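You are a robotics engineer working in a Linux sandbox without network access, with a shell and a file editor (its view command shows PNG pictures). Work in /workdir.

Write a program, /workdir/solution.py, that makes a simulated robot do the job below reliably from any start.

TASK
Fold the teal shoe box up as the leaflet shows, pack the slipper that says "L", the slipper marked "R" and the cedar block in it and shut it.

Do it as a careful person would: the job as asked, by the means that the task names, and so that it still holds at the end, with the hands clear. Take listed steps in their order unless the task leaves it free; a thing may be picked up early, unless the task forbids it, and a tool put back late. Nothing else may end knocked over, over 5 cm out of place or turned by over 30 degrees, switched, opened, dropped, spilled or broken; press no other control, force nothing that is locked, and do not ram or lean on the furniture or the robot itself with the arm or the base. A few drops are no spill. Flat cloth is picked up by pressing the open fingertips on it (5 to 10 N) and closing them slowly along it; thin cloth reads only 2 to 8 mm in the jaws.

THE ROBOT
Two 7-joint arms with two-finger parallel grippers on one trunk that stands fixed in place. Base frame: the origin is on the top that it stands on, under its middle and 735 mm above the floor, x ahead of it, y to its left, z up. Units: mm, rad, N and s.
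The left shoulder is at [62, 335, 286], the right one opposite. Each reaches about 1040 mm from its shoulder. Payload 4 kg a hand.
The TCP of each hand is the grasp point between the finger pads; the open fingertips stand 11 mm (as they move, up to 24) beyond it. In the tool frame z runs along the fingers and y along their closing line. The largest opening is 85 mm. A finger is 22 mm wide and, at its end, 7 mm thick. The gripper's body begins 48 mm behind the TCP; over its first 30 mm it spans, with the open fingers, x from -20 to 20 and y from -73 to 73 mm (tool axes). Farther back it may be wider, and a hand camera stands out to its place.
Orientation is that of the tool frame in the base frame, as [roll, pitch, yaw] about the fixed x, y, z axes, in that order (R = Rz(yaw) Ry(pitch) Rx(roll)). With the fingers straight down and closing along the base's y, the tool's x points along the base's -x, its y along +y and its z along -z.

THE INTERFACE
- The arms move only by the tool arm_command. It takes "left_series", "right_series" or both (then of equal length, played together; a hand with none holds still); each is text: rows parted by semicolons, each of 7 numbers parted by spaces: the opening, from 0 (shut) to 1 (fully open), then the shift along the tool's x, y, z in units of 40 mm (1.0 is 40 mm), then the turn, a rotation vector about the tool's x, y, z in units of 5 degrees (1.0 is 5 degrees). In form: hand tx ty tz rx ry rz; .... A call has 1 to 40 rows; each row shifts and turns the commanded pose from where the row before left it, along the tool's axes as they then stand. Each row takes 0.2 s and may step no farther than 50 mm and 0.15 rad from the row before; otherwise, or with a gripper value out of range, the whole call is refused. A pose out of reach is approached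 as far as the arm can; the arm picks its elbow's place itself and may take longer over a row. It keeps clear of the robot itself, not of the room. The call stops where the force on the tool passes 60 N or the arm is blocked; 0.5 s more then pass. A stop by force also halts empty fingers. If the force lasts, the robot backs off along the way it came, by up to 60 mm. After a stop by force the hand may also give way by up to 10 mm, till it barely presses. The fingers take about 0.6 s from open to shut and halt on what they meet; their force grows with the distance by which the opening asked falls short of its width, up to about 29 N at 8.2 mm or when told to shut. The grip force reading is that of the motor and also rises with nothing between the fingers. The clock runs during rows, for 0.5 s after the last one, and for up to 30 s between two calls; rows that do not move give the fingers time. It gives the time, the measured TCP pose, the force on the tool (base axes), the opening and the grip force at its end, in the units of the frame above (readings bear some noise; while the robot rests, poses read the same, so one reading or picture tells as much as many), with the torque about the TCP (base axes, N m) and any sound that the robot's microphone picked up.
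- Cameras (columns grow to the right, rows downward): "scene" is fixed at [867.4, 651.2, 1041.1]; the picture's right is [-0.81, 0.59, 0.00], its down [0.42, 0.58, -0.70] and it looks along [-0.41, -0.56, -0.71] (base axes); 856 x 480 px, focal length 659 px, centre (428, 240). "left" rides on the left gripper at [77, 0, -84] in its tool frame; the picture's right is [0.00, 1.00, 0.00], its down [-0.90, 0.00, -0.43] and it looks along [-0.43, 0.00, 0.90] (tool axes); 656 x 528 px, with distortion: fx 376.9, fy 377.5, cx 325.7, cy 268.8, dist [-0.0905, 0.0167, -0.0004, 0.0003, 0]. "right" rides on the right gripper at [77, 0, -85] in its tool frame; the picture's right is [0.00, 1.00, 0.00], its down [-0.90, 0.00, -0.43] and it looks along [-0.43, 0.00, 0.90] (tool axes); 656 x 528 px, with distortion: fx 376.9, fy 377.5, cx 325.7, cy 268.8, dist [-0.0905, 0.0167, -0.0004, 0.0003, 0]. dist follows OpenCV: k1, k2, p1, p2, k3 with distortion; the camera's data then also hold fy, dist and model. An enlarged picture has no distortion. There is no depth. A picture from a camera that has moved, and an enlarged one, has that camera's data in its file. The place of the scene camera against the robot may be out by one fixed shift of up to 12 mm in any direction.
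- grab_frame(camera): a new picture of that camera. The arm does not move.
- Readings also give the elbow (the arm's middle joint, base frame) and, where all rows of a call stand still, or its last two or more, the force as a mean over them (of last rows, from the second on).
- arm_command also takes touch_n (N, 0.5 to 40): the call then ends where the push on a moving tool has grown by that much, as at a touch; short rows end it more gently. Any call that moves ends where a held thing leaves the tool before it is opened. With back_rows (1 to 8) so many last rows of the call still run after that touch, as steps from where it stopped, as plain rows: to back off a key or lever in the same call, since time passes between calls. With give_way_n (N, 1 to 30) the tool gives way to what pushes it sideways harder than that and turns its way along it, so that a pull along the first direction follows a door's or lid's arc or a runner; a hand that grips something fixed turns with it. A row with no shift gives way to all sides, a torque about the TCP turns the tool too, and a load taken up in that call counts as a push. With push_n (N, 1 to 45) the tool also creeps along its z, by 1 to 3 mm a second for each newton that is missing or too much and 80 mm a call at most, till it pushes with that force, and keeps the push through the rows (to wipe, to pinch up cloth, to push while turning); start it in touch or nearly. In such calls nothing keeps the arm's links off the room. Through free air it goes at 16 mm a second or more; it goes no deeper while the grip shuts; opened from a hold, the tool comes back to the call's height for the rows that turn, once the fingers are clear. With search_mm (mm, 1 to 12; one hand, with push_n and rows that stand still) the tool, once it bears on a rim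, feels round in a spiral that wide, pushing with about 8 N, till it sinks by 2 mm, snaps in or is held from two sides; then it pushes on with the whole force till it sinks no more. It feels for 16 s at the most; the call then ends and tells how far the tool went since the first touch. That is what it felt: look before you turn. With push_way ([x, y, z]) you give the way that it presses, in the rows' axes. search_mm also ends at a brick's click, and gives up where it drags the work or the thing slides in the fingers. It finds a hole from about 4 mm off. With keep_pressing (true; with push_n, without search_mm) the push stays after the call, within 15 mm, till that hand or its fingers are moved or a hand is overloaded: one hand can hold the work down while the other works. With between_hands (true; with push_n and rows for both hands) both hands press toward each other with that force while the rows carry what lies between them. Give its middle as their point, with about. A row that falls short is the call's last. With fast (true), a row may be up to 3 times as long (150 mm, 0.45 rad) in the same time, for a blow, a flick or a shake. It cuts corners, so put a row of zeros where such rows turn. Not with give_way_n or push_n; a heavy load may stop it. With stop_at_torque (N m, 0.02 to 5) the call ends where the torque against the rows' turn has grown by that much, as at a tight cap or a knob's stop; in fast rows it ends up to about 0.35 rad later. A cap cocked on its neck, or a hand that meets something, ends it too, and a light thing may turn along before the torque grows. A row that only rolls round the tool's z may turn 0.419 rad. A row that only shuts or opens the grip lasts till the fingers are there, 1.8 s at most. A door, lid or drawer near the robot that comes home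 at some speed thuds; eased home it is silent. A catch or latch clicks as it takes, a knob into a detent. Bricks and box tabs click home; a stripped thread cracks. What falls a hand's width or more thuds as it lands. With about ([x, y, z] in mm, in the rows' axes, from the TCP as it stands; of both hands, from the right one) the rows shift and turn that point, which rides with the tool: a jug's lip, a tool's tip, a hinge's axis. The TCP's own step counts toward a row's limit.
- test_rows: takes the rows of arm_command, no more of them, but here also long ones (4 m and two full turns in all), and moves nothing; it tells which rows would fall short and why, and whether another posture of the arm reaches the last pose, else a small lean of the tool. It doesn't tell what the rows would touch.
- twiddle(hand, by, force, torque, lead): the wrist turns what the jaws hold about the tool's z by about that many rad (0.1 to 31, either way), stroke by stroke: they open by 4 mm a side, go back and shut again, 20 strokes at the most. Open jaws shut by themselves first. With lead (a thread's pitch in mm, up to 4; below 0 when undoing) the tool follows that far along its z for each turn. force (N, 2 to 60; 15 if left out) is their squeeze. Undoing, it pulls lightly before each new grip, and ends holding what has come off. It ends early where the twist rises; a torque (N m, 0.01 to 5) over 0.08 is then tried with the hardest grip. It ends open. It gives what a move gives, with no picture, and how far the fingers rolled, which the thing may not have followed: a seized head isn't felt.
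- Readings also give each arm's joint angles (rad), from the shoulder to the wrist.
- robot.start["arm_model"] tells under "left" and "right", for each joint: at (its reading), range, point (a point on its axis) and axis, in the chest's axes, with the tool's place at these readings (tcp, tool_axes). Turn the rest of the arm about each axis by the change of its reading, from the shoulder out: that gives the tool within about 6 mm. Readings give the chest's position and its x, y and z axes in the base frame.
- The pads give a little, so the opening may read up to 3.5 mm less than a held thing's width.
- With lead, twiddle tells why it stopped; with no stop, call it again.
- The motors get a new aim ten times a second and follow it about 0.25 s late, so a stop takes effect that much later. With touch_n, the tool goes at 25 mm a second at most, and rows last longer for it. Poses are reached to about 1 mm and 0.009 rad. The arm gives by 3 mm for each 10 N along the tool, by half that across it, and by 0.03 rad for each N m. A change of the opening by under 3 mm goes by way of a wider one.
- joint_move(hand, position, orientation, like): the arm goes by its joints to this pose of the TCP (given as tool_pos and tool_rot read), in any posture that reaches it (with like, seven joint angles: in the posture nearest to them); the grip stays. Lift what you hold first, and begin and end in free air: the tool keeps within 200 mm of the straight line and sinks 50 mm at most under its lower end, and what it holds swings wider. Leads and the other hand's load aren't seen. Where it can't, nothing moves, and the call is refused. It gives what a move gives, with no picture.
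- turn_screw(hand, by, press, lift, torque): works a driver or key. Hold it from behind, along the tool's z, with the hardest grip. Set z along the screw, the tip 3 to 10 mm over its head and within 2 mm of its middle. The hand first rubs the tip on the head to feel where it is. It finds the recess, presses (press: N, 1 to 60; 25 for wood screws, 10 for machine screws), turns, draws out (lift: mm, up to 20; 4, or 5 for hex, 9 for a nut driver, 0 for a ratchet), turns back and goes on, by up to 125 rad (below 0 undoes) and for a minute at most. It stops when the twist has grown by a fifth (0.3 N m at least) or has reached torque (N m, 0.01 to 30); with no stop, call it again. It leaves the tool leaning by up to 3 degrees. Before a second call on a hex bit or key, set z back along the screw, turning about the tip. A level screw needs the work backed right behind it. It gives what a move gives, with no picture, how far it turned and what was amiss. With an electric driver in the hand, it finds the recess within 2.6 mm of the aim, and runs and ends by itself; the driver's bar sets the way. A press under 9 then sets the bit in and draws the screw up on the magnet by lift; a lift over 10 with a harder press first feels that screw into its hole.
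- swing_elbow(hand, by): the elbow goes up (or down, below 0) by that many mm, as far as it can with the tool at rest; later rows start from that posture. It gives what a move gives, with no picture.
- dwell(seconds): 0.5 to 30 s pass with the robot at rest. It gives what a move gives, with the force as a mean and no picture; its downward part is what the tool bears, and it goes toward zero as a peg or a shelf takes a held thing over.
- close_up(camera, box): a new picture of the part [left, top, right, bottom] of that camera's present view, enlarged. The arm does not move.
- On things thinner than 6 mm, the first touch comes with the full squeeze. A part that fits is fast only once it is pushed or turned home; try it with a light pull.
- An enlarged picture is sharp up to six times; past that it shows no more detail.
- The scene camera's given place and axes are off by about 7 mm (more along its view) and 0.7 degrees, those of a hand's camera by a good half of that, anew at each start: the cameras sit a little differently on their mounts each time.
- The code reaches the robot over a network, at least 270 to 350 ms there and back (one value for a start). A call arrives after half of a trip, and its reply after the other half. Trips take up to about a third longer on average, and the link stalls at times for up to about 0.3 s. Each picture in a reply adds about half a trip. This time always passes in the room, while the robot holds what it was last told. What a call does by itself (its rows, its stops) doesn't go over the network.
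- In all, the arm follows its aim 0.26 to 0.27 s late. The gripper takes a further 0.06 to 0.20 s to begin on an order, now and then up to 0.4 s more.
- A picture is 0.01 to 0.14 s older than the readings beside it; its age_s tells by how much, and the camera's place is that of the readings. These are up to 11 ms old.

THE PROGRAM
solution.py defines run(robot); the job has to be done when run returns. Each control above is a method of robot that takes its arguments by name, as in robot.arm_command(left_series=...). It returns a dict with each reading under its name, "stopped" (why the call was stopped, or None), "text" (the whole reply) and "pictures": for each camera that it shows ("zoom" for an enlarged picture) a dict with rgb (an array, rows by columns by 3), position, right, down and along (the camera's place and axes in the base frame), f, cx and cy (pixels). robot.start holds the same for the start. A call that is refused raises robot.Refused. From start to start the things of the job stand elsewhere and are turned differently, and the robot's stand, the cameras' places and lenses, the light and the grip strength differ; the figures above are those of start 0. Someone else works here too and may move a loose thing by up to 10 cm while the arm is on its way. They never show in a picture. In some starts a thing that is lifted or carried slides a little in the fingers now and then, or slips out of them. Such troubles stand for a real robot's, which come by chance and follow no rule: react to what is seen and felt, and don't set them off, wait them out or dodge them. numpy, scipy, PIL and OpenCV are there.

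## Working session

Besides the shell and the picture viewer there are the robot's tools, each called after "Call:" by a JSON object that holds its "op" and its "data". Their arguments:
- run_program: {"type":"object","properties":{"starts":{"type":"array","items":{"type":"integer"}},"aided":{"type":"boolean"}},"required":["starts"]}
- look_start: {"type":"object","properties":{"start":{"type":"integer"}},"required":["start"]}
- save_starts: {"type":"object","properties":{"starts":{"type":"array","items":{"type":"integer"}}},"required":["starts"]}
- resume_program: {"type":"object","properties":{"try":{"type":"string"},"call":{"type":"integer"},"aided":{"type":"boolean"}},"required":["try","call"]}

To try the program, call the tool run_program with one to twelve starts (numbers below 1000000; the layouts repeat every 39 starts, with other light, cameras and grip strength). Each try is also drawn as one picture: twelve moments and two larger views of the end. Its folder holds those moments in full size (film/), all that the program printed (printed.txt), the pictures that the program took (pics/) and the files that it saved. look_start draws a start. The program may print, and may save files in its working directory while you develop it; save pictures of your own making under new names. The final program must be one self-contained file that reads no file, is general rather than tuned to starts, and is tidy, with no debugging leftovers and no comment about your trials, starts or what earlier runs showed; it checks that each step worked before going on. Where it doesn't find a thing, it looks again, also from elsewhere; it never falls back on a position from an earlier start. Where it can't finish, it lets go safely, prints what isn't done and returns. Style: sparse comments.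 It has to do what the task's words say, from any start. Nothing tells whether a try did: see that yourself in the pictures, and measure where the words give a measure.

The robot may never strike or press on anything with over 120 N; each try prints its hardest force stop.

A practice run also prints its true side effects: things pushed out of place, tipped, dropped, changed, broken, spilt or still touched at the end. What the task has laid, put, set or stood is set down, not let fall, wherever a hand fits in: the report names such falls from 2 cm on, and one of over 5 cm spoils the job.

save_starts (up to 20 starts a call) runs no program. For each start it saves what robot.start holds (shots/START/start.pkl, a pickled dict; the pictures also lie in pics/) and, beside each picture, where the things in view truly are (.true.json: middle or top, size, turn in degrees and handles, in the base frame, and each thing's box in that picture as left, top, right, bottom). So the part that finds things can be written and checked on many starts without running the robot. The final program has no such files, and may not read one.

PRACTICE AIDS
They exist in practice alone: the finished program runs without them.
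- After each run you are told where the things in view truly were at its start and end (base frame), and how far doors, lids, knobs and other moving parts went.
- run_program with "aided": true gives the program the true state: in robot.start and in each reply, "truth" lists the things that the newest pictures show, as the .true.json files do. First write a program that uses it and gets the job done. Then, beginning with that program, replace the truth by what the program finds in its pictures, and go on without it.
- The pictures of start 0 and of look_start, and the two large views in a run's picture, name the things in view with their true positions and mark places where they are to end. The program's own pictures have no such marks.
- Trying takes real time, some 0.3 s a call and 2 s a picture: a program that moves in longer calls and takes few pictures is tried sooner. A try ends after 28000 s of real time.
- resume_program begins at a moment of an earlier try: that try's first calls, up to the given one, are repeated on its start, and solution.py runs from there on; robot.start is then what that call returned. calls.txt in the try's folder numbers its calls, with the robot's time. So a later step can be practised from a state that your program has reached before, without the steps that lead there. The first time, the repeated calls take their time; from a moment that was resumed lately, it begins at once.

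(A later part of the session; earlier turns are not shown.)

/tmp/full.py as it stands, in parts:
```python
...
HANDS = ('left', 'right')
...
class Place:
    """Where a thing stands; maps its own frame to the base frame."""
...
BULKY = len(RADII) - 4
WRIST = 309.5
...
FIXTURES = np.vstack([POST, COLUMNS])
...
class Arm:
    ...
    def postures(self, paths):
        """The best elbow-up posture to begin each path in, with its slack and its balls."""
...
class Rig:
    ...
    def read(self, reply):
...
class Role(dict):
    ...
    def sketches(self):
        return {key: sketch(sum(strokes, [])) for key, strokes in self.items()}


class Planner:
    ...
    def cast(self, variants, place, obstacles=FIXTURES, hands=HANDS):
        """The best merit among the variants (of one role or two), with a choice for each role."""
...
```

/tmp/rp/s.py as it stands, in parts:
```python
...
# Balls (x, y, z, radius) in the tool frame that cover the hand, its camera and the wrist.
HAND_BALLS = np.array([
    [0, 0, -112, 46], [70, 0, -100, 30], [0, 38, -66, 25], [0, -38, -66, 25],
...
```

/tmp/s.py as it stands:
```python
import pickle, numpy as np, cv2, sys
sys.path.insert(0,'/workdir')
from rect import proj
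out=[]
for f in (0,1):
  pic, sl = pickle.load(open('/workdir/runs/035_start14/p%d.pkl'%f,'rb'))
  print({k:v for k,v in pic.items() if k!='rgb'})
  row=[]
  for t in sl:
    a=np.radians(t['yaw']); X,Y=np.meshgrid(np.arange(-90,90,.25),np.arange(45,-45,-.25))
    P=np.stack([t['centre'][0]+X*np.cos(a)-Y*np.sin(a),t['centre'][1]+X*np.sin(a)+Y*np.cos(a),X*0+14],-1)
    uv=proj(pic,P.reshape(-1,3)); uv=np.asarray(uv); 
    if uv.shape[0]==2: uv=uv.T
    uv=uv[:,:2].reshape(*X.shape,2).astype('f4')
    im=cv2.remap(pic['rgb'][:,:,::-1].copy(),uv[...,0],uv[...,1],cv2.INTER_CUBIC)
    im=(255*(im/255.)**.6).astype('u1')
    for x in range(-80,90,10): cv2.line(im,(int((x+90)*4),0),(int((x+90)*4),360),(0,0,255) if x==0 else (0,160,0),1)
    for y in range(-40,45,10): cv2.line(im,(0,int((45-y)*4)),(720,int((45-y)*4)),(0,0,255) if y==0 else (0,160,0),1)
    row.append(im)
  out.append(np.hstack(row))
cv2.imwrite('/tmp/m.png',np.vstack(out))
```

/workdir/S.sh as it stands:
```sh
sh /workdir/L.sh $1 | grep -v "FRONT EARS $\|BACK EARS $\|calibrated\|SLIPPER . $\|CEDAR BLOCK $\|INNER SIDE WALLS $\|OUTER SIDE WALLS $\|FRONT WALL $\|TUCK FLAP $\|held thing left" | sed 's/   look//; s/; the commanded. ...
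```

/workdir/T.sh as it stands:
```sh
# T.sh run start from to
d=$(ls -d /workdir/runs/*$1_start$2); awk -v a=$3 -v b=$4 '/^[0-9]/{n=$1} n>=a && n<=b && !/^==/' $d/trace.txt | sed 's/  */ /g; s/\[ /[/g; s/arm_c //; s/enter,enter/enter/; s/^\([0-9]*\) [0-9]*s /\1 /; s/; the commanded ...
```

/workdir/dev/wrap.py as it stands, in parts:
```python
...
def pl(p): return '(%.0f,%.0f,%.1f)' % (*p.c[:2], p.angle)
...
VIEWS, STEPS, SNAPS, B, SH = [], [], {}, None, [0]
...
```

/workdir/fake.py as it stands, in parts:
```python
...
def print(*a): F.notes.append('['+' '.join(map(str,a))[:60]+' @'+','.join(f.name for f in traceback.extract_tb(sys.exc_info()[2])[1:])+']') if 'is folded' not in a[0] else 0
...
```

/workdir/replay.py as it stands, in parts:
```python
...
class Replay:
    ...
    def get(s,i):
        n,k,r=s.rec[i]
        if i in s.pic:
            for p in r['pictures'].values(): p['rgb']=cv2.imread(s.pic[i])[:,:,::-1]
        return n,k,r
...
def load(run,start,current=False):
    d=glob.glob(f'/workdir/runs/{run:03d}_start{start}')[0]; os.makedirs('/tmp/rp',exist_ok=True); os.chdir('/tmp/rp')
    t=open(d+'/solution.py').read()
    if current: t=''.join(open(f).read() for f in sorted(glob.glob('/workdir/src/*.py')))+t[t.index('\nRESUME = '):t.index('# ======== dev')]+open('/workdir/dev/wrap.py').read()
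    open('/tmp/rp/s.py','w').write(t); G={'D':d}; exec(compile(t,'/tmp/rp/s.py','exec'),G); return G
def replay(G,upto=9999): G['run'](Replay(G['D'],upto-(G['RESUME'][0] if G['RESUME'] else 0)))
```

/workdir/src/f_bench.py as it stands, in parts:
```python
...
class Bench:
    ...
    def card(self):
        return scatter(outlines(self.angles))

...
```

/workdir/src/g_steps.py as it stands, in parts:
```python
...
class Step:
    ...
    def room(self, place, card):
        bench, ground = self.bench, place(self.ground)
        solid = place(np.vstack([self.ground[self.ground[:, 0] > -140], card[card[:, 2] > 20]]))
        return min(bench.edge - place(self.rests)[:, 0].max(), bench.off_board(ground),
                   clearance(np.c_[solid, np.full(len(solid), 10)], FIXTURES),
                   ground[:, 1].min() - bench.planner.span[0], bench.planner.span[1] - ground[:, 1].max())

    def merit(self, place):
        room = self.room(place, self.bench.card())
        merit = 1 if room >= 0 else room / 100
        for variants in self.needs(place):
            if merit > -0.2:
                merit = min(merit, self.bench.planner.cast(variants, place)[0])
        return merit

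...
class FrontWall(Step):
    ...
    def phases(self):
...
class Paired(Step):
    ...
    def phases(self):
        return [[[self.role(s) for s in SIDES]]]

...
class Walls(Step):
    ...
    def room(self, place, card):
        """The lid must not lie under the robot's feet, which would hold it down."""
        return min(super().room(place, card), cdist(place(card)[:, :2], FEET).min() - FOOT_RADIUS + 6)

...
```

```bash
cd /workdir; cut -c1-210 runs/063_start36/log.txt | grep -v "calibrated\|held thing left" | sed 's/; the commanded.*//'
```

```text
#14 things L(287,-303,-82.2) e(1,-2,2) R(194,-316,-81.4) e(1,-1,-2) k(258,-443,-166.7) e(-1,2,-0)
#14 survey (154,125,-170.4) err(0.0,-0.8,-0.4)
#14 35s TURNING THE BLANK 
#38 turned (159,101,-118.4) err(-0.1,-0.4,-0.4)
#38 104s TURNING THE BLANK 1
#61 turned (194,136,-74.1) err(-0.9,-0.6,-0.1)
#61 164s TURNING THE BLANK 2
#85 turned (193,195,-26.5) err(-0.7,-0.2,-0.5)
#85 229s TURNING THE BLANK 3
#108 turned (186,213,-15.0) err(-0.5,0.5,0.0)
#108 287s FRONT WALL 
#132   look s1.00 (180,214,-16.8) err(-0.3,0.6,0.2) front=3/2
#132 357s FRONT WALL 1
#156   look s0.99 (176,215,-17.9) err(-0.4,0.6,0.1) front=89/89 fe+=-40/-40 fe-=-39/-40
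#160 edge 433
#160 SHIFT to (355,120,-10.0)
#172   look s0.98 (356,119,-10.4) err(-0.5,0.9,-0.4)
#172 463s BACK EARS 
#188   look s0.99 (356,120,-10.5) err(-0.8,0.8,-0.5) be+=87/88 be-=89/89
#188 499s FRONT EARS 
#203   look s1.00 (354,121,-10.7) err(-1.0,0.9,0.3) fe+=87/87
#203 530s FRONT EARS 
#216   look s0.99 (354,121,-10.7) err(-0.4,0.1,0.3) fe-=87/87
#216 557s INNER SIDE WALLS 
#230   look s0.99 (353,121,-10.5) err(-0.9,0.4,-0.5) t+=80/82 i+=8/6 t-=81/81 i-=9/9
#230 590s OUTER SIDE WALLS 
#247   look s0.99 (354,121,-10.5) err(-0.4,0.3,-0.5) o+=15/16 t+=73/75 i+=6/4
#247 624s OUTER SIDE WALLS 
#264   look s0.99 (354,121,-10.3) err(-0.8,-0.1,-0.3) o-=15/17 t-=72/71 i-=6/6
#264 655s BACK AND SIDE WALLS 
#304 >> act,seat heard: click, click
#317 >> act,seat heard: click, click
#325   look s0.97 (357,122,-10.1) err(-0.0,0.1,-0.1) back=83/91 fe+=90/90 be+=90/90 o+=90/90 t+=90/95 i+=90/86 fe-=90/90 o-=90/90 t-=90/95 i-=90/85
#328   look s0.96 (355,122,-10.0) err(-1.6,0.1,-0.0) in 0 0
#328 806s SLIPPER L 
#335 PRINT slipper L: it slipped out of the fingers @act:1619
#342   look s0.95 (356,122,-10.0) err(-1.2,0.0,-0.0) in 0 0
#351 stray L(300,-241,-94.9) e(2,-2,1) R(194,-316,-81.4) e(1,-1,-2) k(258,-443,-166.7) e(-1,2,-0) in box [   8.2 -367.5    8. ] tilt 0 [(array([   6.7, -369.7,   25. ]), 0), (array([ -83.7, -461.9,   25. ]), 0)
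#351 851s SLIPPER L 1
#366   look s0.95 (356,122,-10.1) err(-1.0,-0.0,-0.1) back=86/86 in 4286 0
#366 889s SLIPPER R 
#369 REFUSED joint_move act,pick,enter,enter,arrive,jump it found no way there; nothing moved
#369 PRINT slipper R: the left hand cannot get to its place @act:1612,pick:1634,enter:850,enter:790,arrive:755
#378   look s0.95 (356,122,-10.1) err(-1.4,0.0,-0.1) in 4281 0
#381 things R(194,-317,-81.9) e(1,-1,-1) k(258,-446,-167.5) e(-1,-1,1)
#381 924s SLIPPER R 1
#384 REFUSED joint_move act,pick,enter,enter,arrive,jump it found no way there; nothing moved
#384 PRINT slipper R: the left hand cannot get to its place @act:1612,pick:1634,enter:850,enter:790,arrive:755
#393   look s0.95 (355,122,-10.1) err(-1.5,0.0,-0.1) front=85/88 in 4294 0
#396 things R(194,-317,-82.0) e(1,-1,-1) k(258,-446,-167.4) e(-1,-1,0)
#396 957s SLIPPER R 2
#402 PRINT slipper R: a hand met something on its way down @act:1612,pick:1643,lower:878
#412   look s0.96 (356,122,-10.1) err(-1.1,-0.1,-0.1) in 4296 0
#415 things R(194,-317,-82.0) e(1,-1,-1) k(258,-446,-167.7) e(-1,-1,1)
#415 999s SLIPPER R 3
#431   look s0.95 (355,123,-10.0) err(-1.4,0.3,0.0) in 9723 0
#431 1043s CEDAR BLOCK 
#446   look s0.95 (356,122,-10.0) err(-1.4,-0.3,-0.0) in 8650 1412
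#446 1076s TUCK FLAP 
#463   look s0.98 (355,122,-9.9) err(-0.6,-0.1,0.1) flap=33/34
#463 SHIFT to (345,0,-0.0)
#475   look s0.98 (343,2,-0.3) err(-0.7,0.9,-0.3)
#475 1130s SHUTTING THE LID 
#516   look s0.80 (342,4,0.1) err(0.4,-0.2,0.1) back=86/88 lid=93/94 flap=88/86 w+=90/88 w-=90/89
#516 PRINT The box is folded, packed and shut. 
#516 end 1224s cpu 38
```

```bash
cd /workdir && sh T.sh 063 36 326 336 | cut -c1-200; echo ...; sh T.sh 063 36 364 432 | cut -c1-200; sed -n 1,60p dev/wrap.py | cut -c1-260
```

```text
326 inspect,enter l [17.9 125.3 402.3] g85.1 F[0.6 0.5 1. ] r [38.4 -169.1 373.7] g85.3 F[-0.3 -0.8 0.6] 
 refined (355,122,-10.0) moved 1.7 share 0.96
 enter [('right', (28, 0, 1), 0.26)]
329 act,pick,enter,travel r [38.3 -529.6 157.1] g85.3 F[-0.6 0.2 -0.2] 
331 act,pick,lower r [21.6 -484.3 63.7] g85.3 F[0.5 0.3 0.1] 
332 act,pick,lower r [14.4 -464.5 24.7] g85.3 F[0.8 0.1 0.2] {'touch_n': 8} 
 support 4799 of 5317
334 act,pick,grip r [13.7 -461.9 18.6] g62.0 F[-0.5 -0.1 -0.8] 
335 act r [31.1 -298.9 101. ] g0.2 F[-0.4 0.2 0.2] ['stopped in row 11 (right hand): the held thing left the tool
336 withdraw,grip l [19.6 125.3 402.2] g85.1 F[-0.8 0.7 -0.7] 
...
364 joint review,inspect,enter,arrive,jump r [38.7 -168.9 373.7] g85.3 F[-0.2 -0.6 -0.8] 
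 refined (356,122,-10.1) moved 0.4 share 0.95
 enter [('left', (0, 0, 0), 0.02)]
 enter [('right', (300, 250, 0), -0.12)]
367 act,pick,enter,park,enter,travel r [68.9 -700. 340. ] g85.3 F[0.3 0.4 0.1] 
368 act,pick,enter,travel l [-67.2 -460.2 185.1] g85.1 F[-0.5 0.4 -0.1] 
370 withdraw,grip l [-67. -460.1 185.2] g85.1 F[-0. 0.1 -0.2] 
371 withdraw l [-67.2 -459.8 189.4] g85.1 F[-0.4 0. -0.2] 
372 withdraw,grip r [69. -699.9 340.1] g85.3 F[-0.3 -0.8 0.6] 
373 withdraw r [69. -699.9 340.1] g85.3 F[0.1 -0.2 0. ] 
 enter [('left', (65, 15), 0.29), ('right', (-65, 25), 0.29)]
374 review,inspect,enter,travel l [20.6 122.7 403.4] g85.1 F[-0.1 -0. -0.7] 
375 review,inspect,enter,travel r [37.8 -169.6 373.4] g85.3 F[0.4 -0.4 -0.2] 
376 joint review,inspect,enter,arrive,jump l [18. 125.2 401.9] g85.1 F[0.3 -0.1 0. ] 
 refined (356,122,-10.1) moved 0.5 share 0.95
 enter [('right', (0, 0), 0.29)]
380 review,seek,find_things,roam,look,enter,travel r [-29.2 -449.3 311.2] g85.3 F[-0.2 0.2 0.1] 
 enter [('left', (0, 0, 0), 0.02)]
 enter [('right', (300, 250, 0), -0.13)]
382 act,pick,enter,park,enter,travel r [68. -702. 338.4] g85.3 F[-0.7 -0.2 0.3] 
383 act,pick,enter,travel l [-67. -465.6 179.5] g85.1 F[1.2 0.3 1.4] 
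385 withdraw,grip l [-66.8 -465.5 179.4] g85.1 F[-0.8 0.1 -0.2] 
386 withdraw l [-66.7 -465.4 183.1] g85.1 F[0.2 0.5 0.8] 
387 withdraw,grip r [67.8 -701.6 338.4] g85.3 F[-0.1 0.4 -0.4] 
388 withdraw r [67.8 -701.6 338.4] g85.3 F[1. 0.1 0.1] 
 enter [('left', (65, 15), 0.29), ('right', (-65, 25), 0.29)]
389 review,inspect,enter,travel l [16.2 128.8 398.9] g85.1 F[-0.4 0.9 1. ] 
390 review,inspect,enter,travel r [40.2 -168.2 374.3] g85.3 F[-0.4 0.5 -0.5] 
391 joint review,inspect,enter,arrive,jump l [17.8 124.2 401.8] g85.1 F[0. 0. 0.3] 
 refined (355,122,-10.1) moved 0.2 share 0.95
 enter [('right', (0, 0), 0.29)]
395 review,seek,find_things,roam,look,enter,travel r [-29.8 -452.6 312. ] g85.3 F[-0.8 0.1 -1. ] 
 enter [('left', (0, 0, 0), 0.02)]
 enter [('right', (300, 250, 0), -0.13)]
397 act,pick,enter,park,enter,travel r [67.8 -700.6 339.3] g85.3 F[0.5 0.3 -1.2] 
 enter [('right', (300, 250, 0), -0.13)]
398 act,pick,enter,park,enter,travel r [67.8 -700.5 340.3] g85.3 F[0.2 -0.6 -0.2] 
399 act,pick,enter,travel l [-71. -493.4 168.8] g85.1 F[0.5 -0.5 0.3] 
401 act,pick,lower l [-71.7 -492.5 125. ] g85.1 F[-0.4 0.7 0.5] 
402 act,pick,lower l [-71.8 -492.5 125.4] g85.1 F[-0.4 -0.7 -0.1] {'touch_n': 8} 
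403 withdraw,grip l [-71.8 -492.5 125.3] g85.1 F[-0.1 -0.1 1.2] 
404 withdraw l [-70.6 -493.5 178.1] g85.1 F[0.4 0.3 0.6] 
405 withdraw,grip r [67.9 -700.5 340.3] g85.3 F[-0.3 -1.4 0. ] 
406 withdraw r [67.8 -700.6 340.3] g85.3 F[-0.3 -0.1 -0.1] 
 enter [('left', (65, 15), 0.29), ('right', (-65, 25), 0.29)]
 enter [('right', (300, 250, 0), -0.12)]
407 review,inspect,enter,park,enter,travel r [68.6 -700.9 340.2] g85.3 F[0.4 -0.9 -0.5] 
408 review,inspect,enter,travel l [16.9 125.3 402.7] g85.1 F[-1. 0. -0.6] 
409 review,inspect,enter,travel r [39.4 -166.8 372.5] g85.3 F[0.4 0.1 -0.6] 
410 joint review,inspect,enter,arrive,jump l [18.5 124.8 402.5] g85.1 F[0.6 -0.3 -0.2] 
 refined (356,122,-10.1) moved 0.5 share 0.96
 enter [('right', (0, 0), 0.29)]
414 review,seek,find_things,roam,look,enter,travel r [-32.2 -454.1 311.9] g85.3 F[0.3 0.2 0.7] 
 enter [('left', (0, 0, 0), 0.02)]
 enter [('right', (300, 250, 0), -0.13)]
416 act,pick,enter,park,enter,travel r [66.5 -700.7 340.1] g85.3 F[-0.4 -0.5 0.6] 
 enter [('right', (300, 250, 0), -0.13)]
417 act,pick,enter,park,enter,travel r [67.3 -700.9 340.3] g85.3 F[0.5 -0.4 0.6] 
418 act,pick,enter,travel l [-72.8 -492.7 171.4] g85.1 F[-0. -0.9 0.6] 
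420 act,pick,lower l [-73.1 -494.2 64.4] g85.1 F[-0.1 0.1 -0.6] 
421 act,pick,lower l [-72.2 -495.1 18.8] g85.1 F[0.3 -0.1 -0.7] {'touch_n': 8} 
 support 7511 of 7849
423 act,pick,grip l [-72.7 -495.5 12.3] g62.7 F[0.1 -0.2 -0.5] 
424 act l [8.9 35.6 115.4] g62.7 F[-0.1 0.1 -0.1] 
425 act l [24.3 32.9 17.8] g62.7 F[1.3 0.3 1.1] {'touch_n': 3} ["stopped in row 14 (left hand): touch
426 act,grip l [23.4 32.8 20.7] g72.4 F[-0.4 -0.3 0.5] 
427 act l [8.4 34.8 179.7] g72.4 F[-0.5 -0.4 -0.3] 
 enter [('left', (65, 15), 0.29), ('right', (-65, 25), 0.29)]
428 review,inspect,enter l [19.2 123.6 401.9] g85.2 F[-0.5 0. -0.6] r [37.8 -168.3 372.2] g85.3 F[0.3 0.2 0. ] 
429 joint review,inspect,enter,arrive,jump l [18.5 124.1 401.8] g85.2 F[0.9 -0.4 0. ] 
 refined (355,123,-10.0) moved 1.5 share 0.95
 enter [('right', (-15, 180, 0), 0.27)]
432 act,pick,enter,travel r [39.7 -561.7 173.3] g85.3 F[0.9 0.1 0.8] 


# ======== development wrapper
import builtins, time, pickle, base64, traceback, sys
np.set_printoptions(precision=1, suppress=True, linewidth=200)
_log = open('log.txt', 'w'); _tr = open('trace.txt', 'w')
def trace(*a): builtins.print(*a, file=_tr, flush=True)
def log(*a): builtins.print(f'#{spy.calls}', *a, file=_log, flush=True); trace('==', *a)
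def print(*a):
    builtins.print(*a); tb = sys.exc_info()[2]
    log('PRINT', *a, '@' + ','.join(f'{f.name}:{f.lineno}' for f in traceback.extract_tb(tb)[1:] if f.name != 'g') if tb else '')
def abbr(k): return k if isinstance(k, str) else ''.join(w[0] for w in k[0].split()) + '+-'[k[1] < 0]
TN = {'front wall': 'front', 'back wall': 'back', 'lid': 'lid', 'tuck flap': 'flap', 'flap': 'flap', 'lid flap': 'flap'}
for _w, _s in (('right', 1), ('left', -1)):
    for _a, _b in (('front ear', 'front ear'), ('back ear', 'back ear'), ('outer wall', 'outer'), ('wall top', 'top'), ('inner wall', 'inner'), ('wing', 'wing'), ('lid wing', 'wing'), ('dust flap', 'wing')):
        TN[f'{_w} {_a}'] = (_b, _s)
class Spy:
    def __init__(s, robot):
        s.r = robot; s.Refused = robot.Refused; s.calls = RESUME[0] if RESUME else 0; s.rec = []; s.ang = {}; s.box = None; s.things = []; s.n = 0; s.clock = 0
        s.start = dict(robot.start)
        if 'left_tool_pos' not in s.start: s.start.update(robot.dwell(seconds=0.5)); s.calls += 1
        if RESUME: s.start.update(pickle.loads(base64.b64decode(RESUME[1]))['start'])
        s.note(s.start); s.rec.append(('start', {}, s.lean(s.start)))
    def lean(s, r):
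        return {**r, 'pictures': {k: {**p, 'rgb': None} for k, p in (r.get('pictures') or {}).items()}}
    def note(s, r):
        s.clock = r.get('clock', s.clock)
        for t in r.get('truth') or []:
            n = t['name'].replace('teal shoe box', '').strip()
            if n == '': s.box = Place(*t['centre'][:2], t['yaw'] - 90); s.tilt = t['tilt']
            elif 'now' in t: s.ang[TN.get(n, n)] = t['now']
            elif n in ('slipper', 'cedar block'): s.things = [o for o in s.things if o['name'] != n or np.linalg.norm(vec(*o['centre']) - t['centre']) > 20] + [t]
    def __getattr__(s, name):
        def call(**kw):
            where = ','.join(f.name for f in traceback.extract_stack()[:-1] if f.filename == run.__code__.co_filename and f.name not in ('run', 'carry_out', 'play', 'move', 'g', '<listcomp>', '<module>'))
            try: r = getattr(s.r, name)(**kw)
            except s.Refused as e:
                s.calls += 1; s.rec.append((name, kw, str(e))); log('REFUSED', name, where, str(e)[:150]); raise
            s.calls += 1; s.note(r); s.rec.append((name, kw, s.lean(r)))
            if name not in ('grab_frame', 'close_up'):
                ex = [l for l in r['text'].split('\n') if l and not re.match('(left|right)[_ ]|chest|clock|stops so|hardest press', l)]
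                b = B.box if B and B.box else WORLD; out = []
                for h in HANDS:
                    if h + '_series' in kw or kw.get('hand') == h:
                        p = Pose(vec(*r[h + '_tool_pos']), Rotation.from_euler('xyz', r[h + '_tool_rot']).as_matrix(), r[h + '_width'])
                        out.append(f"{h[0]} {b.local(tip_of(p))} g{p.gap:.1f} F{vec(*r[h + '_contact_force']) @ b.R}")
                trace(s.calls, '%.0fs' % s.clock, name[:5], where, *out, {k: v for k, v in kw.items() if k in ('push_n', 'touch_n')} or '', ex or '')
                if ex and not ('touch_n' in kw and len(ex) == 1 and 'heard' not in ex[0]) and not ('push_n' in kw and not r['stopped'] and 'heard' not in ' '.join(ex)): log('>>', where, ' | '.join(ex)[:170])
            return r
        return call
def hook(cls, name, after=None, before=None):
    f = getattr(cls, name)
    def g(self, *a, **k):
        if before: before(self, *a, **k)
        out = f(self, *a, **k)
        if after: after(self, out, *a, **k)
        return out
    setattr(cls, name, g)
def pl(p): return '(%.0f,%.0f,%.1f)' % (*p.c[:2], p.angle)
def keep_rgb(v, out, picture, *a):
```

```bash
cd /workdir && cat replay.py; cat fake.py | cut -c1-240; cat F.sh
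```

```text
"""exec this, then G=load(run,start[,current=True]); patch G; replay(G, upto)"""
import os
os.environ['OMP_NUM_THREADS']=os.environ['OPENBLAS_NUM_THREADS']='1'
import pickle,glob,cv2,numpy as np
class Replay:
    class Refused(Exception): pass
    def __init__(s,d,upto=9999):
        s.rec=pickle.load(open(d+'/rec.pkl','rb')); s.start=s.rec[0][2]; s.i=0; s.upto=upto
        n=sum(r[0] in('grab_frame','close_up') for r in s.rec)
        fs=sorted(glob.glob(d+'/pics/*.png'),key=lambda f:int(os.path.basename(f).split('_')[0]))[-n:]
        s.pic=dict(zip([i for i,r in enumerate(s.rec) if r[0] in('grab_frame','close_up')],fs))
    def get(s,i):
        n,k,r=s.rec[i]
        if i in s.pic:
            for p in r['pictures'].values(): p['rgb']=cv2.imread(s.pic[i])[:,:,::-1]
        return n,k,r
    def __getattr__(s,name):
        def call(**kw):
            s.i+=1
            if s.i>s.upto or s.i>=len(s.rec): raise StopIteration
            n,k,r=s.get(s.i); assert n==name,(s.i,n,name)
            if isinstance(r,str): raise s.Refused(r)
            return r
        return call
def load(run,start,current=False):
    d=glob.glob(f'/workdir/runs/{run:03d}_start{start}')[0]; os.makedirs('/tmp/rp',exist_ok=True); os.chdir('/tmp/rp')
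    t=open(d+'/solution.py').read()
    if current: t=''.join(open(f).read() for f in sorted(glob.glob('/workdir/src/*.py')))+t[t.index('\nRESUME = '):t.index('# ======== dev')]+open('/workdir/dev/wrap.py').read()
    open('/tmp/rp/s.py','w').write(t); G={'D':d}; exec(compile(t,'/tmp/rp/s.py','exec'),G); return G
def replay(G,upto=9999): G['run'](Replay(G['D'],upto-(G['RESUME'][0] if G['RESUME'] else 0)))
import pickle,sys,json,glob,time,traceback,os
os.environ['OMP_NUM_THREADS']=os.environ['OPENBLAS_NUM_THREADS']='1'
open('/tmp/full.py','w').write(''.join(open(f).read() for f in sorted(glob.glob('/workdir/src/*.py'))))
exec(compile(''.join(open(f).read() for f in sorted(glob.glob('/workdir/src/*.py'))),'/tmp/full.py','exec'))
cv2.setNumThreads(1)
np.set_printoptions(precision=1, suppress=True, linewidth=200)
EDGE=dict(enumerate([510,440,450,515,450,540,465,505,440,495,510,445,500,515,455,505,485,348,410,500,475,465,460,450,500,470,455,495,510,445,460,505,445,445,510,505,740,505,390]))
def truth(s):
    T={}
    for f in glob.glob(f'/workdir/shots/{s}/pics/*.true.json'):
        for t in json.load(open(f))['things']: T[t['name'],tuple(t.get('centre',()))]=t
    return list(T.values())
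class Fake:
    class Refused(Exception): pass
    def __init__(s,n):
        s.start=pickle.load(open(f'/workdir/shots/{n}/start.pkl','rb')); s.edge=EDGE[n]; T=truth(n)
        r=Rig(s); s.arm=r.arm; s.q=dict(r.joints); s.cmd=dict(r.aim); s.calls=s.pics=s.jumps=0; s.t=0; s.width=None; s.held={}; s.notes=[]; s.force=0; s.low=0; s.tag=''; s.transit=False; s.inside=0
        b=[t for t in T if t['name']=='teal shoe box'][0]; s.box=Place(*b['centre'][:2],b['yaw']-90); s.angles={}
        s.things=[(SLIPPER if t['name']=='slipper' else BLOCK,Place(*t['centre'][:2],t['yaw'],8)) for t in T if t['name'] in('slipper','cedar block')]
        if len(s.things)<3: s.things.append((BLOCK,Place(*(s.things[0][1].c[:2]+(5,150)),20,8)))
        s.board=[Place(*t['centre'][:2],t['yaw']) for t in T if 'board' in t['name']]
    def note(s,n,v=0):
        if v>-4 and v: return
        n+='/'+','.join(f.name for f in traceback.extract_stack() if f.filename=='/tmp/full.py' and f.name not in('run','carry_out','act','play','move','enter'))
        for i,o in enumerate(s.notes):
            if o.startswith(n+':'): s.notes[i]=n+':%d'%min(v,int(o.split(':')[-1])); return
        s.notes.append(n+':%d'%v)
    def reply(s,stopped=None):
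        r={'stopped':stopped,'text':'heard: click' if s.width==9.5 else ''}
        for h in HANDS:
            p,R,_,_=s.arm[h].forward(s.q[h][None]); g=s.cmd[h].gap
            if g>s.held.get(h,0): s.held.pop(h,None)
            r.update({h+'_tool_pos':p[0],h+'_tool_rot':Rotation.from_matrix(R[0]).as_euler('xyz'),h+'_width':max(g,s.held.get(h,0),s.width or 0),h+'_contact_force':s.box.R[:,0]*3,h+'_joint angles':s.q[h]})
        return r
    def check(s):
        B={h:s.arm[h].balls(s.q[h][None])[0] for h in HANDS}
        if clearance(*B.values())<0: s.note(f'ARMS@{s.tag}',clearance(*B.values()))
        for h in HANDS:
            s.low=min(s.low,(B[h][:,1]-B[h][:,3]).min()) if s.tag else 0
            if clearance(B[h],FIXTURES)<0: s.note(f'FIX@{s.tag}',clearance(B[h],FIXTURES))
            if (np.minimum(s.q[h]-s.arm[h].range[:,0],s.arm[h].range[:,1]-s.q[h])).min()<0: s.note(f'LIM@{s.tag}')
            if s.transit and s.angles.get('back',0)>60 and 'shut' not in s.tag:
                P=scatter(s.box(outlines(s.angles)))
                if clearance(B[h],np.c_[P,P[:,0]*0])<0: s.note(f'LID@{s.tag}',clearance(B[h],np.c_[P,P[:,0]*0]))
    def arm_command(s,left_series=None,right_series=None,**o):
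        rows={h:np.array([r.split() for r in t.split(';')],float) for h,t in zip(HANDS,(left_series,right_series)) if t}
        n=max(map(len,rows.values())); s.calls+=1; s.t+=1+.2*n; assert n<=40
        for i in range(n):
            for h,R in rows.items():
                r=R[i]; c=s.cmd[h]; assert np.linalg.norm(r[1:4])<=1.25 and np.linalg.norm(np.radians(5*r[4:]))<=.15
                c=s.cmd[h]=Pose(c.p+c.R@r[1:4]*40,c.R@Rotation.from_rotvec(np.radians(5*r[4:])).as_matrix(),r[0]*85)
                s.q[h]=s.arm[h].inverse(s.q[h][None],c.p[None],c.R[None],3)[0][0]
            if i%2: s.check()
        return s.reply('touch' if o.get('touch_n')==5 and c.p[0]-6<s.edge else None)
    def joint_move(s,hand,position,orientation,like):
        R=Rotation.from_euler('xyz',orientation).as_matrix(); q,e=s.arm[hand].inverse(np.array([like]),np.array([position]),R[None],15)
        if e[0]>.01: s.note('refused@'+s.tag); raise s.Refused
        q0=s.q[hand]; s.calls+=1; s.t+=2+np.abs(q[0]-q0).max(); s.jumps+=np.abs(q[0]-q0).max()>.1
        for t in np.linspace(0,1,8): s.q[hand]=q0+t*(q[0]-q0); s.check()
        s.cmd[hand]=Pose(vec(*position),R,s.cmd[hand].gap); return s.reply()
    def grab_frame(s,camera):
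        p=dict(s.start['pictures'][camera]); p.pop('dist',None); s.pics+=1
        if camera!='scene':
            c=s.cmd[camera]; p.update(position=c.p+c.R@vec(77,0,-85),right=c.R[:,1],down=c.R@vec(-cos(25.5),0,-sin(25.5)),along=c.R@vec(-sin(25.5),0,cos(25.5)))
        im=np.full(p['rgb'].shape,170,np.uint8); A=np.array([p[k] for k in('right','down','along')]).T
        for col,faces in [((50,110,110),s.box(outlines(s.angles)))]+[((20,20,20) if sh is SLIPPER else (140,90,75),pl(sh.faces)) for sh,pl in s.things]:
            for f in faces:
                n=unit(np.cross(f,np.roll(f,-1,0)).sum(0)); f=f+1.5*n*np.sign(n@(p['position']-f[0]))
                L=(f-p['position'])@A; cv2.fillPoly(im,[np.int32(8*np.clip(L[:,:2]/np.maximum(L[:,2:],5)*p['f']+[p['cx']-.5,p['cy']-.5],-5000,5000))],col,shift=3)
        p['rgb']=im; return {'pictures':{camera:p}}
def wrap_(cls,name,after=None,before=None):
    f=getattr(cls,name)
    def g(self,*a,**k):
        if before: before(self,*a,**k)
        out=f(self,*a,**k)
        if after: after(self,*a,**k)
        return out
    setattr(cls,name,g)
def both(**k): return {(n.replace('_',' '),s):v for n,v in k.items() for s in SIDES}
RESULT={FrontWall:lambda s:{'front':89,**both(front_ear=-38)},BackEars:lambda s:both(back_ear=87),FrontEar:lambda s:{('front ear',s.side):87},InnerWalls:lambda s:both(top=81,inner=6),OuterWall:lambda s:{('outer',s.side):15,('top',s.side):74
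  Walls:lambda s:{'back':85.4,'lid':-8,**both(outer=90,top=90,inner=90)},Pack:lambda s:{},Flap:lambda s:{'flap':33,'lid':-2},Shut:lambda s:{'flap':88,'lid':92,**both(wing=89)}}
def pre(s):
    F.tag=s.name; F.notes.append('%s%.2f'%(s.name[0]+s.name.split()[-1][0],min(s.bench.planner.cast(v,s.bench.box)[0] for v in s.needs(s.bench.box))))
    F.width=s.hold()[1] if isinstance(s,Pack) else 9.5 if isinstance(s,Walls) else 3
    if isinstance(s,Pack): F.src=s.bench.things[s.name]
def post(s):
    F.angles.update(RESULT[type(s)](s)); F.width=None; F.tag='after '+s.name
    if isinstance(s,Pack): F.things.remove(min(F.things,key=lambda t:np.linalg.norm(t[1].c-F.src.c))); F.inside+=5000
wrap_(Turn,'act',lambda s:(setattr(F,'box',s.places()[-1]),F.notes.append('turn(%d,%d,%d)'%(*F.box.c[:2],F.box.angle))),lambda s:setattr(F,'tag','turn'))
for c in RESULT: wrap_(c,'act',post,pre)
def shifted(b,hand,gap=0,height=0):
    if F.tag=='shift': F.box=b.box; F.notes.append('->(%d,%d,%d)'%(*b.box.c[:2],b.box.angle)); F.width=None
wrap_(Bench,'release',shifted); wrap_(Bench,'shift',None,lambda b,p:F.__dict__.update(tag='shift',width=3))
wrap_(Planner,'enter',lambda *a,**k:setattr(F,'transit',False),lambda *a,**k:setattr(F,'transit',True))
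wrap_(Bench,'feel_edge',lambda b:F.notes.append('edge%d'%b.edge))
wrap_(Bench,'survey',lambda b:F.notes.append('err%.1f'%b.box.apart(F.box)))
_print=print
Bench.contents=lambda b,c:F.inside
Walls.back_is_up=lambda s,h:True
def short(A): return ' '.join((k if isinstance(k,str) else ''.join(w[0] for w in k[0].split())+'+-'[k[1]<0])+'=%d'%v for k,v in A.items())
def checked(b,*a):
    bad={k:v for k,v in b.angles.items() if abs(v-F.angles.get(k,0))>8 and k[0] not in('top','inner')}
    if bad or b.box.apart(F.box)>4: F.notes.append('{%.0f %s}'%(b.box.apart(F.box),short(bad)))
wrap_(Bench,'inspect',checked)
def print(*a): F.notes.append('['+' '.join(map(str,a))[:60]+' @'+','.join(f.name for f in traceback.extract_tb(sys.exc_info()[2])[1:])+']') if 'is folded' not in a[0] else 0
def one(n):
    global F
    F=Fake(n); t=time.process_time(); b=F.box
    try: run(F)
    except Exception: F.notes.append(traceback.format_exc(limit=-3))
    return f'{n} ({b.c[0]:.0f},{b.c[1]:.0f},{b.angle:.0f}) '+' '.join(F.notes)+f' | c{F.calls} p{F.pics} j{F.jumps} {F.t:.0f}s cpu{time.process_time()-t:.0f} y{F.low:.0f}'
if __name__=='__main__':
    with multiprocessing.Pool(2) as p:
        for l in p.imap(one,list(map(int,sys.argv[1:]))): _print(l,flush=True)
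cd /workdir; python3 fake.py "$@" | sed 's/err0.[0-9] //; s/ p[0-9]* j/ j/; s/ | c[0-9]*//; s/ [0-9]*s cpu/ cpu/; s/ [a-zA-Z]\{2\}0\.[23][0-9]//g; s/ [a-zA-Z]\{2\}0\.1[5-9]//g; s/ edge433//; s/ {[0-9] w[^}]*}//' | cut -c1-330
```

```bash
cd /workdir && cat > /tmp/a.py <<'E'
exec(open('/workdir/replay.py').read())
G=load(63,36); replay(G,366); globals().update(G)
import builtins; P=builtins.print
st=[s for s in STEPS if s.name=='slipper R'][0]
P(B.planner.span, B.packed['slipper L'].angle)
for place in (B.box, Place(345,0,0), Place(345,-50,0)):
    role=st.role(place)
    for hand in HANDS:
        arm=B.rig.arm[hand]
        for key,poses in role.sketches.items():
            path=place(poses); far=[np.linalg.norm(p.p-WRIST*p.R[:,2]-arm.shoulder) for p in path]
            q,sl,balls=arm.postures([path])
            P(pl(place),hand,key,'%.0f..%.0f'%(min(far),max(far)),'slack %.2f room %.0f'%(sl[0],B.planner.room(balls[0][:,:BULKY],FIXTURES)), 'room',round(st.room(place,B.card()))) if hand=='left' or place is B.box else 0
E
python3 /tmp/a.py 2>&1 | tail -42
```

```text
slipper L: it slipped out of the fingers
(np.float64(-671.9758785748187), np.float64(638.0)) -90.0
(356,122,-10.1) left (0, 0, 0) 300..724 slack 0.10 room 30 room 36
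(356,122,-10.1) left (0, 180, 0) 300..724 slack -0.08 room 30 room 36
(356,122,-10.1) left (15, 0, 0) 276..837 slack -4.93 room 38 room 36
(356,122,-10.1) left (15, 180, 0) 276..837 slack -4.93 room 38 room 36
(356,122,-10.1) left (-15, 0, 0) 342..668 slack 0.40 room -23 room 36
(356,122,-10.1) left (-15, 180, 0) 342..668 slack 0.05 room 23 room 36
(356,122,-10.1) left (28, 0, 0) 282..926 slack -4.90 room 43 room 36
(356,122,-10.1) left (28, 180, 0) 282..926 slack -4.90 room 43 room 36
(356,122,-10.1) left (-28, 0, 0) 388..716 slack 0.09 room -65 room 36
(356,122,-10.1) left (-28, 180, 0) 388..716 slack 0.09 room -65 room 36
(356,122,-10.1) right (0, 0, 0) 164..588 slack -0.53 room 30 room 36
(356,122,-10.1) right (0, 180, 0) 164..588 slack -0.53 room 30 room 36
(356,122,-10.1) right (15, 0, 0) 202..674 slack -0.24 room 44 room 36
(356,122,-10.1) right (15, 180, 0) 202..674 slack -0.24 room 44 room 36
(356,122,-10.1) right (-15, 0, 0) 162..511 slack -0.53 room 23 room 36
(356,122,-10.1) right (-15, 180, 0) 162..511 slack -0.53 room 23 room 36
(356,122,-10.1) right (28, 0, 0) 249..744 slack -1.00 room 50 room 36
(356,122,-10.1) right (28, 180, 0) 249..744 slack -1.00 room 50 room 36
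(356,122,-10.1) right (-28, 0, 0) 146..445 slack -0.73 room -34 room 36
(356,122,-10.1) right (-28, 180, 0) 146..445 slack -0.73 room -34 room 36
(345,0,0.0) left (0, 0, 0) 377..724 slack 0.10 room 13 room 27
(345,0,0.0) left (0, 180, 0) 377..724 slack -0.08 room 30 room 27
(345,0,0.0) left (15, 0, 0) 310..837 slack -1.00 room -8 room 27
(345,0,0.0) left (15, 180, 0) 310..837 slack -1.00 room -8 room 27
(345,0,0.0) left (-15, 0, 0) 445..790 slack -3.77 room -40 room 27
(345,0,0.0) left (-15, 180, 0) 445..790 slack -3.77 room -40 room 27
(345,0,0.0) left (28, 0, 0) 263..926 slack -1.00 room -22 room 27
(345,0,0.0) left (28, 180, 0) 263..926 slack -1.00 room -22 room 27
(345,0,0.0) left (-28, 0, 0) 499..846 slack -1.00 room -86 room 27
(345,0,0.0) left (-28, 180, 0) 499..846 slack -1.00 room -40 room 27
(345,-50,0.0) left (0, 0, 0) 417..762 slack -1.00 room 30 room -18
(345,-50,0.0) left (0, 180, 0) 417..762 slack -1.00 room 30 room -18
(345,-50,0.0) left (15, 0, 0) 345..837 slack -4.46 room 38 room -18
(345,-50,0.0) left (15, 180, 0) 345..837 slack -4.46 room 38 room -18
(345,-50,0.0) left (-15, 0, 0) 488..834 slack -3.45 room -35 room -18
(345,-50,0.0) left (-15, 180, 0) 488..834 slack -3.46 room 3 room -18
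(345,-50,0.0) left (28, 0, 0) 289..926 slack -4.83 room 43 room -18
(345,-50,0.0) left (28, 180, 0) 289..926 slack -4.83 room 43 room -18
(345,-50,0.0) left (-28, 0, 0) 499..891 slack -2.97 room -86 room -18
(345,-50,0.0) left (-28, 180, 0) 499..891 slack -1.00 room -34 room -18
```

```bash
cd /workdir && python3 - <<'E'
import pickle
rec=pickle.load(open('runs/063_start36/rec.pkl','rb')); last=None
for i,(n,k,r) in enumerate(rec):
    if isinstance(r,dict):
        for t in r.get('truth') or []:
            if 'leaflet' in t['name']:
                if last is None: print(t)
                if t['centre']!=last: print(i,'prev',locals().get('pi'),t['centre'],t['yaw'],t['tilt']); last=t['centre']
                if n=='grab_frame': pi=i
E
python3 - <<'E'
import json,glob
for s in range(39):
    T={}
    for f in glob.glob(f'/workdir/shots/{s}/pics/*.true.json'):
        for t in json.load(open(f))['things']:
            if 'teal' not in t['name'] and t['name'] not in('slipper','cedar block','white work board'): T[t['name']]=t
    print(s,[(n,t['centre'],t['yaw']) for n,t in T.items()],end='; ')
E
```

```text
{'name': 'box leaflet', 'centre': [636.0, 53.0, 133.0], 'size': [420.0, 193.0, 265.0], 'yaw': -93.0, 'tilt': 0, 'foot_top_z': [0.0, 265.0]}
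0 prev None [636.0, 53.0, 133.0] -93.0 0
0 []; 1 []; 2 []; 3 []; 4 []; 5 []; 6 []; 7 []; 8 []; 9 []; 10 []; 11 []; 12 []; 13 []; 14 []; 15 []; 16 []; 17 []; 18 []; 19 []; 20 []; 21 []; 22 []; 23 []; 24 []; 25 []; 26 []; 27 []; 28 []; 29 []; 30 []; 31 []; 32 []; 33 []; 34 []; 35 []; 36 [('box leaflet', [636.0, 53.0, 133.0], -93.0)]; 37 []; 38 []; 
```

```bash
cd /workdir && cat > /tmp/a.py <<'E'
exec(open('/workdir/replay.py').read())
import sys,builtins,traceback; P=builtins.print
G=load(int(sys.argv[1]),int(sys.argv[2])); 
Place,HB=G['Place'],G['HAND_BALLS']
L=Place(636,53,-3)
pts=L(np.array([(-96+193*z/265*1.0,y,z) for y in range(-210,211,10) for z in range(0,266,8)],float))
def near(p):
    c=p.p+HB[:,:3]@p.R.T
    d=G['cdist'](c,pts)-HB[:,3:]
    return d.min(), d.min(1).argmin()
f=G['Rig'].row; worst={}
def row(a,b):
    d,k=near(b); n=G['spy'].calls+1
    if d<worst.get(n,(25,))[0]: worst[n]=(round(d),int(k),b.p.round(),','.join(x.name for x in traceback.extract_stack() if x.filename=='/tmp/rp/s.py' and x.name not in('run','g','carry_out','play','move','<dictcomp>')))
    return f(a,b)
G['Rig'].row=staticmethod(row)
replay(G)
for n,w in worst.items(): P(n,w)
rec=pickle.load(open(G['D']+'/rec.pkl','rb'))
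P([i for i,(n,k,r) in enumerate(rec) if n=='grab_frame' and any('leaflet' in t['name'] for t in r.get('truth',[]))])
E
python3 /tmp/a.py 63 36 2>&1 | tail -42
```

```text
slipper L: it slipped out of the fingers
slipper R: the left hand cannot get to its place
slipper R: the left hand cannot get to its place
slipper R: a hand met something on its way down
The box is folded, packed and shut.
482 (19, 6, array([389., -95., 125.]), 'act,steer,do')
487 (19, 6, array([389., -95., 125.]), 'act,steer,grip')
[1, 2, 3, 10, 14, 16, 17, 49, 50, 51, 54, 56, 59, 64, 65, 83, 190, 191, 205, 206]
```

```bash
cd /workdir && cat > /tmp/a.py <<'E'
exec(open('/workdir/replay.py').read())
G=load(63,36); replay(G,463); globals().update(G)
import builtins; P=builtins.print
st=STEPS[-1]
for x in (285,295,305,315,325,345):
    P(x,' | '.join(' '.join('%3d'%(100*max(-.99,st.merit(Place(x,y,a)))) for a in (-10,0,10)) for y in (-90,-45,0,45,90,135)))
c=B.planner.cast(st.phases[0],Place(345,0,0))[1]; P([(x.balls[...,0]+x.balls[...,3]).max() for x in c])
E
python3 /tmp/a.py 2>&1 | tail -7; ls runs/063_start36/film | head -20
```

```text
285 -99 -99 -20 | -99 -99  13 |  12  12  12 |  13 -99 -99 |  -8 -99 -99 | -99 -99 -99
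295 -99 -99 -21 | -99 -99  17 |  14  15  14 |  17 -99 -99 |  -3 -99 -99 |  -9 -99 -99
305 -99 -99 -23 | -99   9  19 |  16  18  16 |  18   8 -99 |   2 -99 -99 |  -4 -99 -99
315 -99 -18 -24 |   5  12  20 |  15  22  16 |  20  12 -99 |   7   7 -99 |   0   7 -99
325 -99 -15 -25 |   7  16  17 |  12  25  13 |  17  15   7 |  13  10 -99 |   5  10 -99
345 -15 -18 -28 |   0  18  10 |   6  20   6 |  10  18   0 |  13  14  -8 |  15   8 -99
[np.float64(704.7737176325065), np.float64(704.7737176325352)]
00_0s.png
01_43s.png
02_105s.png
03_156s.png
04_220s.png
05_296s.png
06_472s.png
07_648s.png
08_799s.png
09_920s.png
10_1105s.png
11_1226s.png
```

```bash
cd /workdir && sh T.sh 063 36 14 132 | grep -v "review\|^ enter \[('[a-z]*', ([-0-9.]*, [0-9]*), [0-9.]*)\]\|(400, " | cut -c1-190 | head -64
```

```text
15 act,stage,enter l [-314.7 117.4 149.1] g0.3 F[-0.8 -0.2 -0.3] r [-65. 0.8 149.7] g0.0 F[0. -0.5 0.1] 
 refined (153,125,-170.3) moved 0.8 share 0.92
18 act,lower l [-314. 116.8 50.2] g0.3 F[-0. -0.1 0. ] r [-65.5 -0.1 45.8] g0.0 F[0.2 -0.8 0.2] 
19 act,lower l [-315.1 116.7 5.9] g0.3 F[-0.6 -0.2 0.2] r [-64.4 -0.9 12. ] g0.0 F[0.8 -0.4 0.5] {'touch_n': 8} 
20 act,push r [-65.4 -0.9 5. ] g0.0 F[-0.6 1.4 8.1] {'push_n': 8} 
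21 act,do l [-285. -161.7 -0.4] g0.3 F[-0.3 0.6 0.2] 
22 act,do l [-285.3 -162.7 150.5] g0.3 F[0.8 -0.6 1. ] 
23 act,do r [-64.9 1.6 149.6] g0.0 F[0.1 -0.1 -1.3] 
 enter [('right', (69, 180), 0.25), ('left', (90, 15), 0.29)]
39 act,stage,enter,travel r [91.8 212. 150.3] g0.0 F[-0.4 0.6 -0.3] 
40 act,stage,enter,travel l [-62.9 0.1 150.6] g0.0 F[0.4 0.3 0. ] 
 refined (159,102,-118.2) moved 1.2 share 0.98
43 act,lower l [-65.3 -2. 47.2] g0.0 F[0.5 0.6 -0.3] r [92.7 212. 49.4] g0.0 F[-0.3 0.8 0.6] 
44 act,lower l [-64. 0.1 12.3] g0.0 F[0.2 0.9 -0.2] r [91.7 211.5 4.7] g0.0 F[1. 0.2 0. ] {'touch_n': 8} 
45 act,push l [-64. 0.1 4.8] g0.0 F[-0.8 -1.1 9.1] {'push_n': 8} 
46 act,do r [-177.1 236.1 2.2] g0.0 F[-1.3 -1.3 4.2] 
47 act,do r [-174.3 237.9 150.3] g0.0 F[-0. -0.1 -0.1] 
48 act,do l [-64.4 -0.3 151.9] g0.0 F[-0.4 0.1 -0.3] 
 enter [('left', (69, 0), 0.26), ('right', (315, 15), 0.28)]
62 act,stage,enter,travel r [-63.6 0.6 149.1] g0.2 F[-0.5 0.5 -0.6] 
63 act,stage,enter,travel l [90.6 210.6 150.3] g0.0 F[0.4 -0.4 0.1] 
 refined (193,135,-74.2) moved 1.8 share 0.98
66 act,lower l [91.7 213.4 50.8] g0.0 F[0.5 0.7 0.3] r [-64.1 -0.2 44.2] g0.2 F[-0.6 -0. -1.2] 
67 act,lower l [92. 211.9 3.9] g0.0 F[-0.1 0.1 -0.6] r [-63.7 -1.3 11.5] g0.2 F[-0.1 0.3 1. ] {'touch_n': 8} 
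68 act,push r [-64.2 -0.5 4.9] g0.2 F[2.7 -0.7 7.5] {'push_n': 8} 
69 act,do l [-173.9 239.6 -0.6] g0.0 F[0.3 -0.2 -0.7] 
70 act,do l [-175.5 237.9 151.5] g0.0 F[0.4 -0.4 0.2] 
71 act,do r [-63.7 -0.9 148.8] g0.2 F[-0.4 -0.3 0.7] 
 enter [('left', (69, 0), 0.2), ('right', (270, 15), 0.26)]
86 act,stage,enter l [92.2 212.2 148.8] g0.0 F[1.1 0.3 -1. ] r [-64. -1.5 149.4] g0.3 F[-0.1 -0.3 0.8] 
 refined (194,195,-26.8) moved 0.8 share 0.97
89 act,lower l [91.4 212.2 48.4] g0.0 F[0.3 0.7 0.2] r [-64.5 -1.4 47.2] g0.3 F[0.2 0.1 -0.1] 
90 act,lower l [90.9 211.5 4.4] g0.0 F[0.1 -0.8 -0.2] r [-64.5 -0.9 12.2] g0.3 F[0.2 0.8 -0.4] {'touch_n': 8} 
91 act,push r [-64.3 0.1 4.9] g0.3 F[2.2 -1. 9.5] {'push_n': 8} 
92 act,do l [26.5 246. 0. ] g0.0 F[0.2 0.2 0.2] 
93 act,do l [24.7 246.7 152.8] g0.0 F[0.1 0.4 0.1] 
94 act,do r [-64.7 -0.4 146.8] g0.3 F[-0.2 0.1 -0.5] 
 enter [('right', 0, 0.24), ('left', (45, 28), 0.12)]
109 act,stage,enter l [-29.9 89.2 151.9] g0.0 F[0.5 0.3 -0.1] r [164.8 30. 149.9] g0.0 F[-0.1 -0.7 0.3] 
 refined (187,212,-15.0) moved 1.1 share 1.00
112 act,lower l [-30.1 90.9 59.4] g0.0 F[0.2 -0.8 -0.6] r [163.4 31.3 54.3] g0.0 F[0.1 0.2 0.4] 
113 act,lower l [-29.4 90. 14.2] g0.0 F[-0.3 0. 0.4] r [165.5 29.5 5.5] g0.0 F[-0.5 -0.2 -0.5] {'touch_n': 8} 
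114 act,push l [-29.7 90.5 6.9] g0.0 F[3.8 -0.7 30.3] {'push_n': 30} 
115 act,pry r [165.4 28.9 -0.6] g0.0 F[-0.2 -0.8 4.1] 
116 act,pry,push r [157.7 29.4 -0.3] g0.0 F[9.2 -0.3 2.9] {'push_n': 12} 
117 act,pry,push r [84.5 29. 43.7] g0.0 F[-0. -0.6 0.8] {'push_n': 12} 
118 act,do r [168.5 28.3 5.9] g0.0 F[0. -0.1 0.8] 
119 act,pry r [166.1 28.6 6. ] g0.0 F[-0.6 0.8 -0.5] 
120 act,pry,push r [152.3 28.7 5.9] g0.0 F[-1.1 -0.6 -0.2] {'push_n': 5} 
121 act,pry,push r [45.6 29.1 47.6] g0.0 F[-1.8 0.2 0.7] {'push_n': 5} 
122 act,do r [116.9 -46.2 52.6] g0.0 F[0.2 -0.3 0.7] 
123 act,do r [47.4 -44.6 48.5] g0.0 F[0.3 0.2 0.3] 
124 act,do r [34.3 -44.7 10.4] g0.0 F[-0.1 0.6 -0.1] 
125 act r [34.3 -44.5 10.7] g0.0 F[-0.6 -1. 0.5] 
126 act,do r [110.2 -45.1 149.3] g0.0 F[0.3 -0.7 0.7] 
127 act l [-28.3 90.2 150.5] g0.0 F[1.1 0.4 -0.2] 
 enter [('left', (105, 12), 0.3), ('right', (-105, 4), 0.28)]
 refined (180,214,-16.8) moved 9.5 share 1.00
 enter [('right', 0, 0.24), ('left', (45, 28), 0.11)]
```

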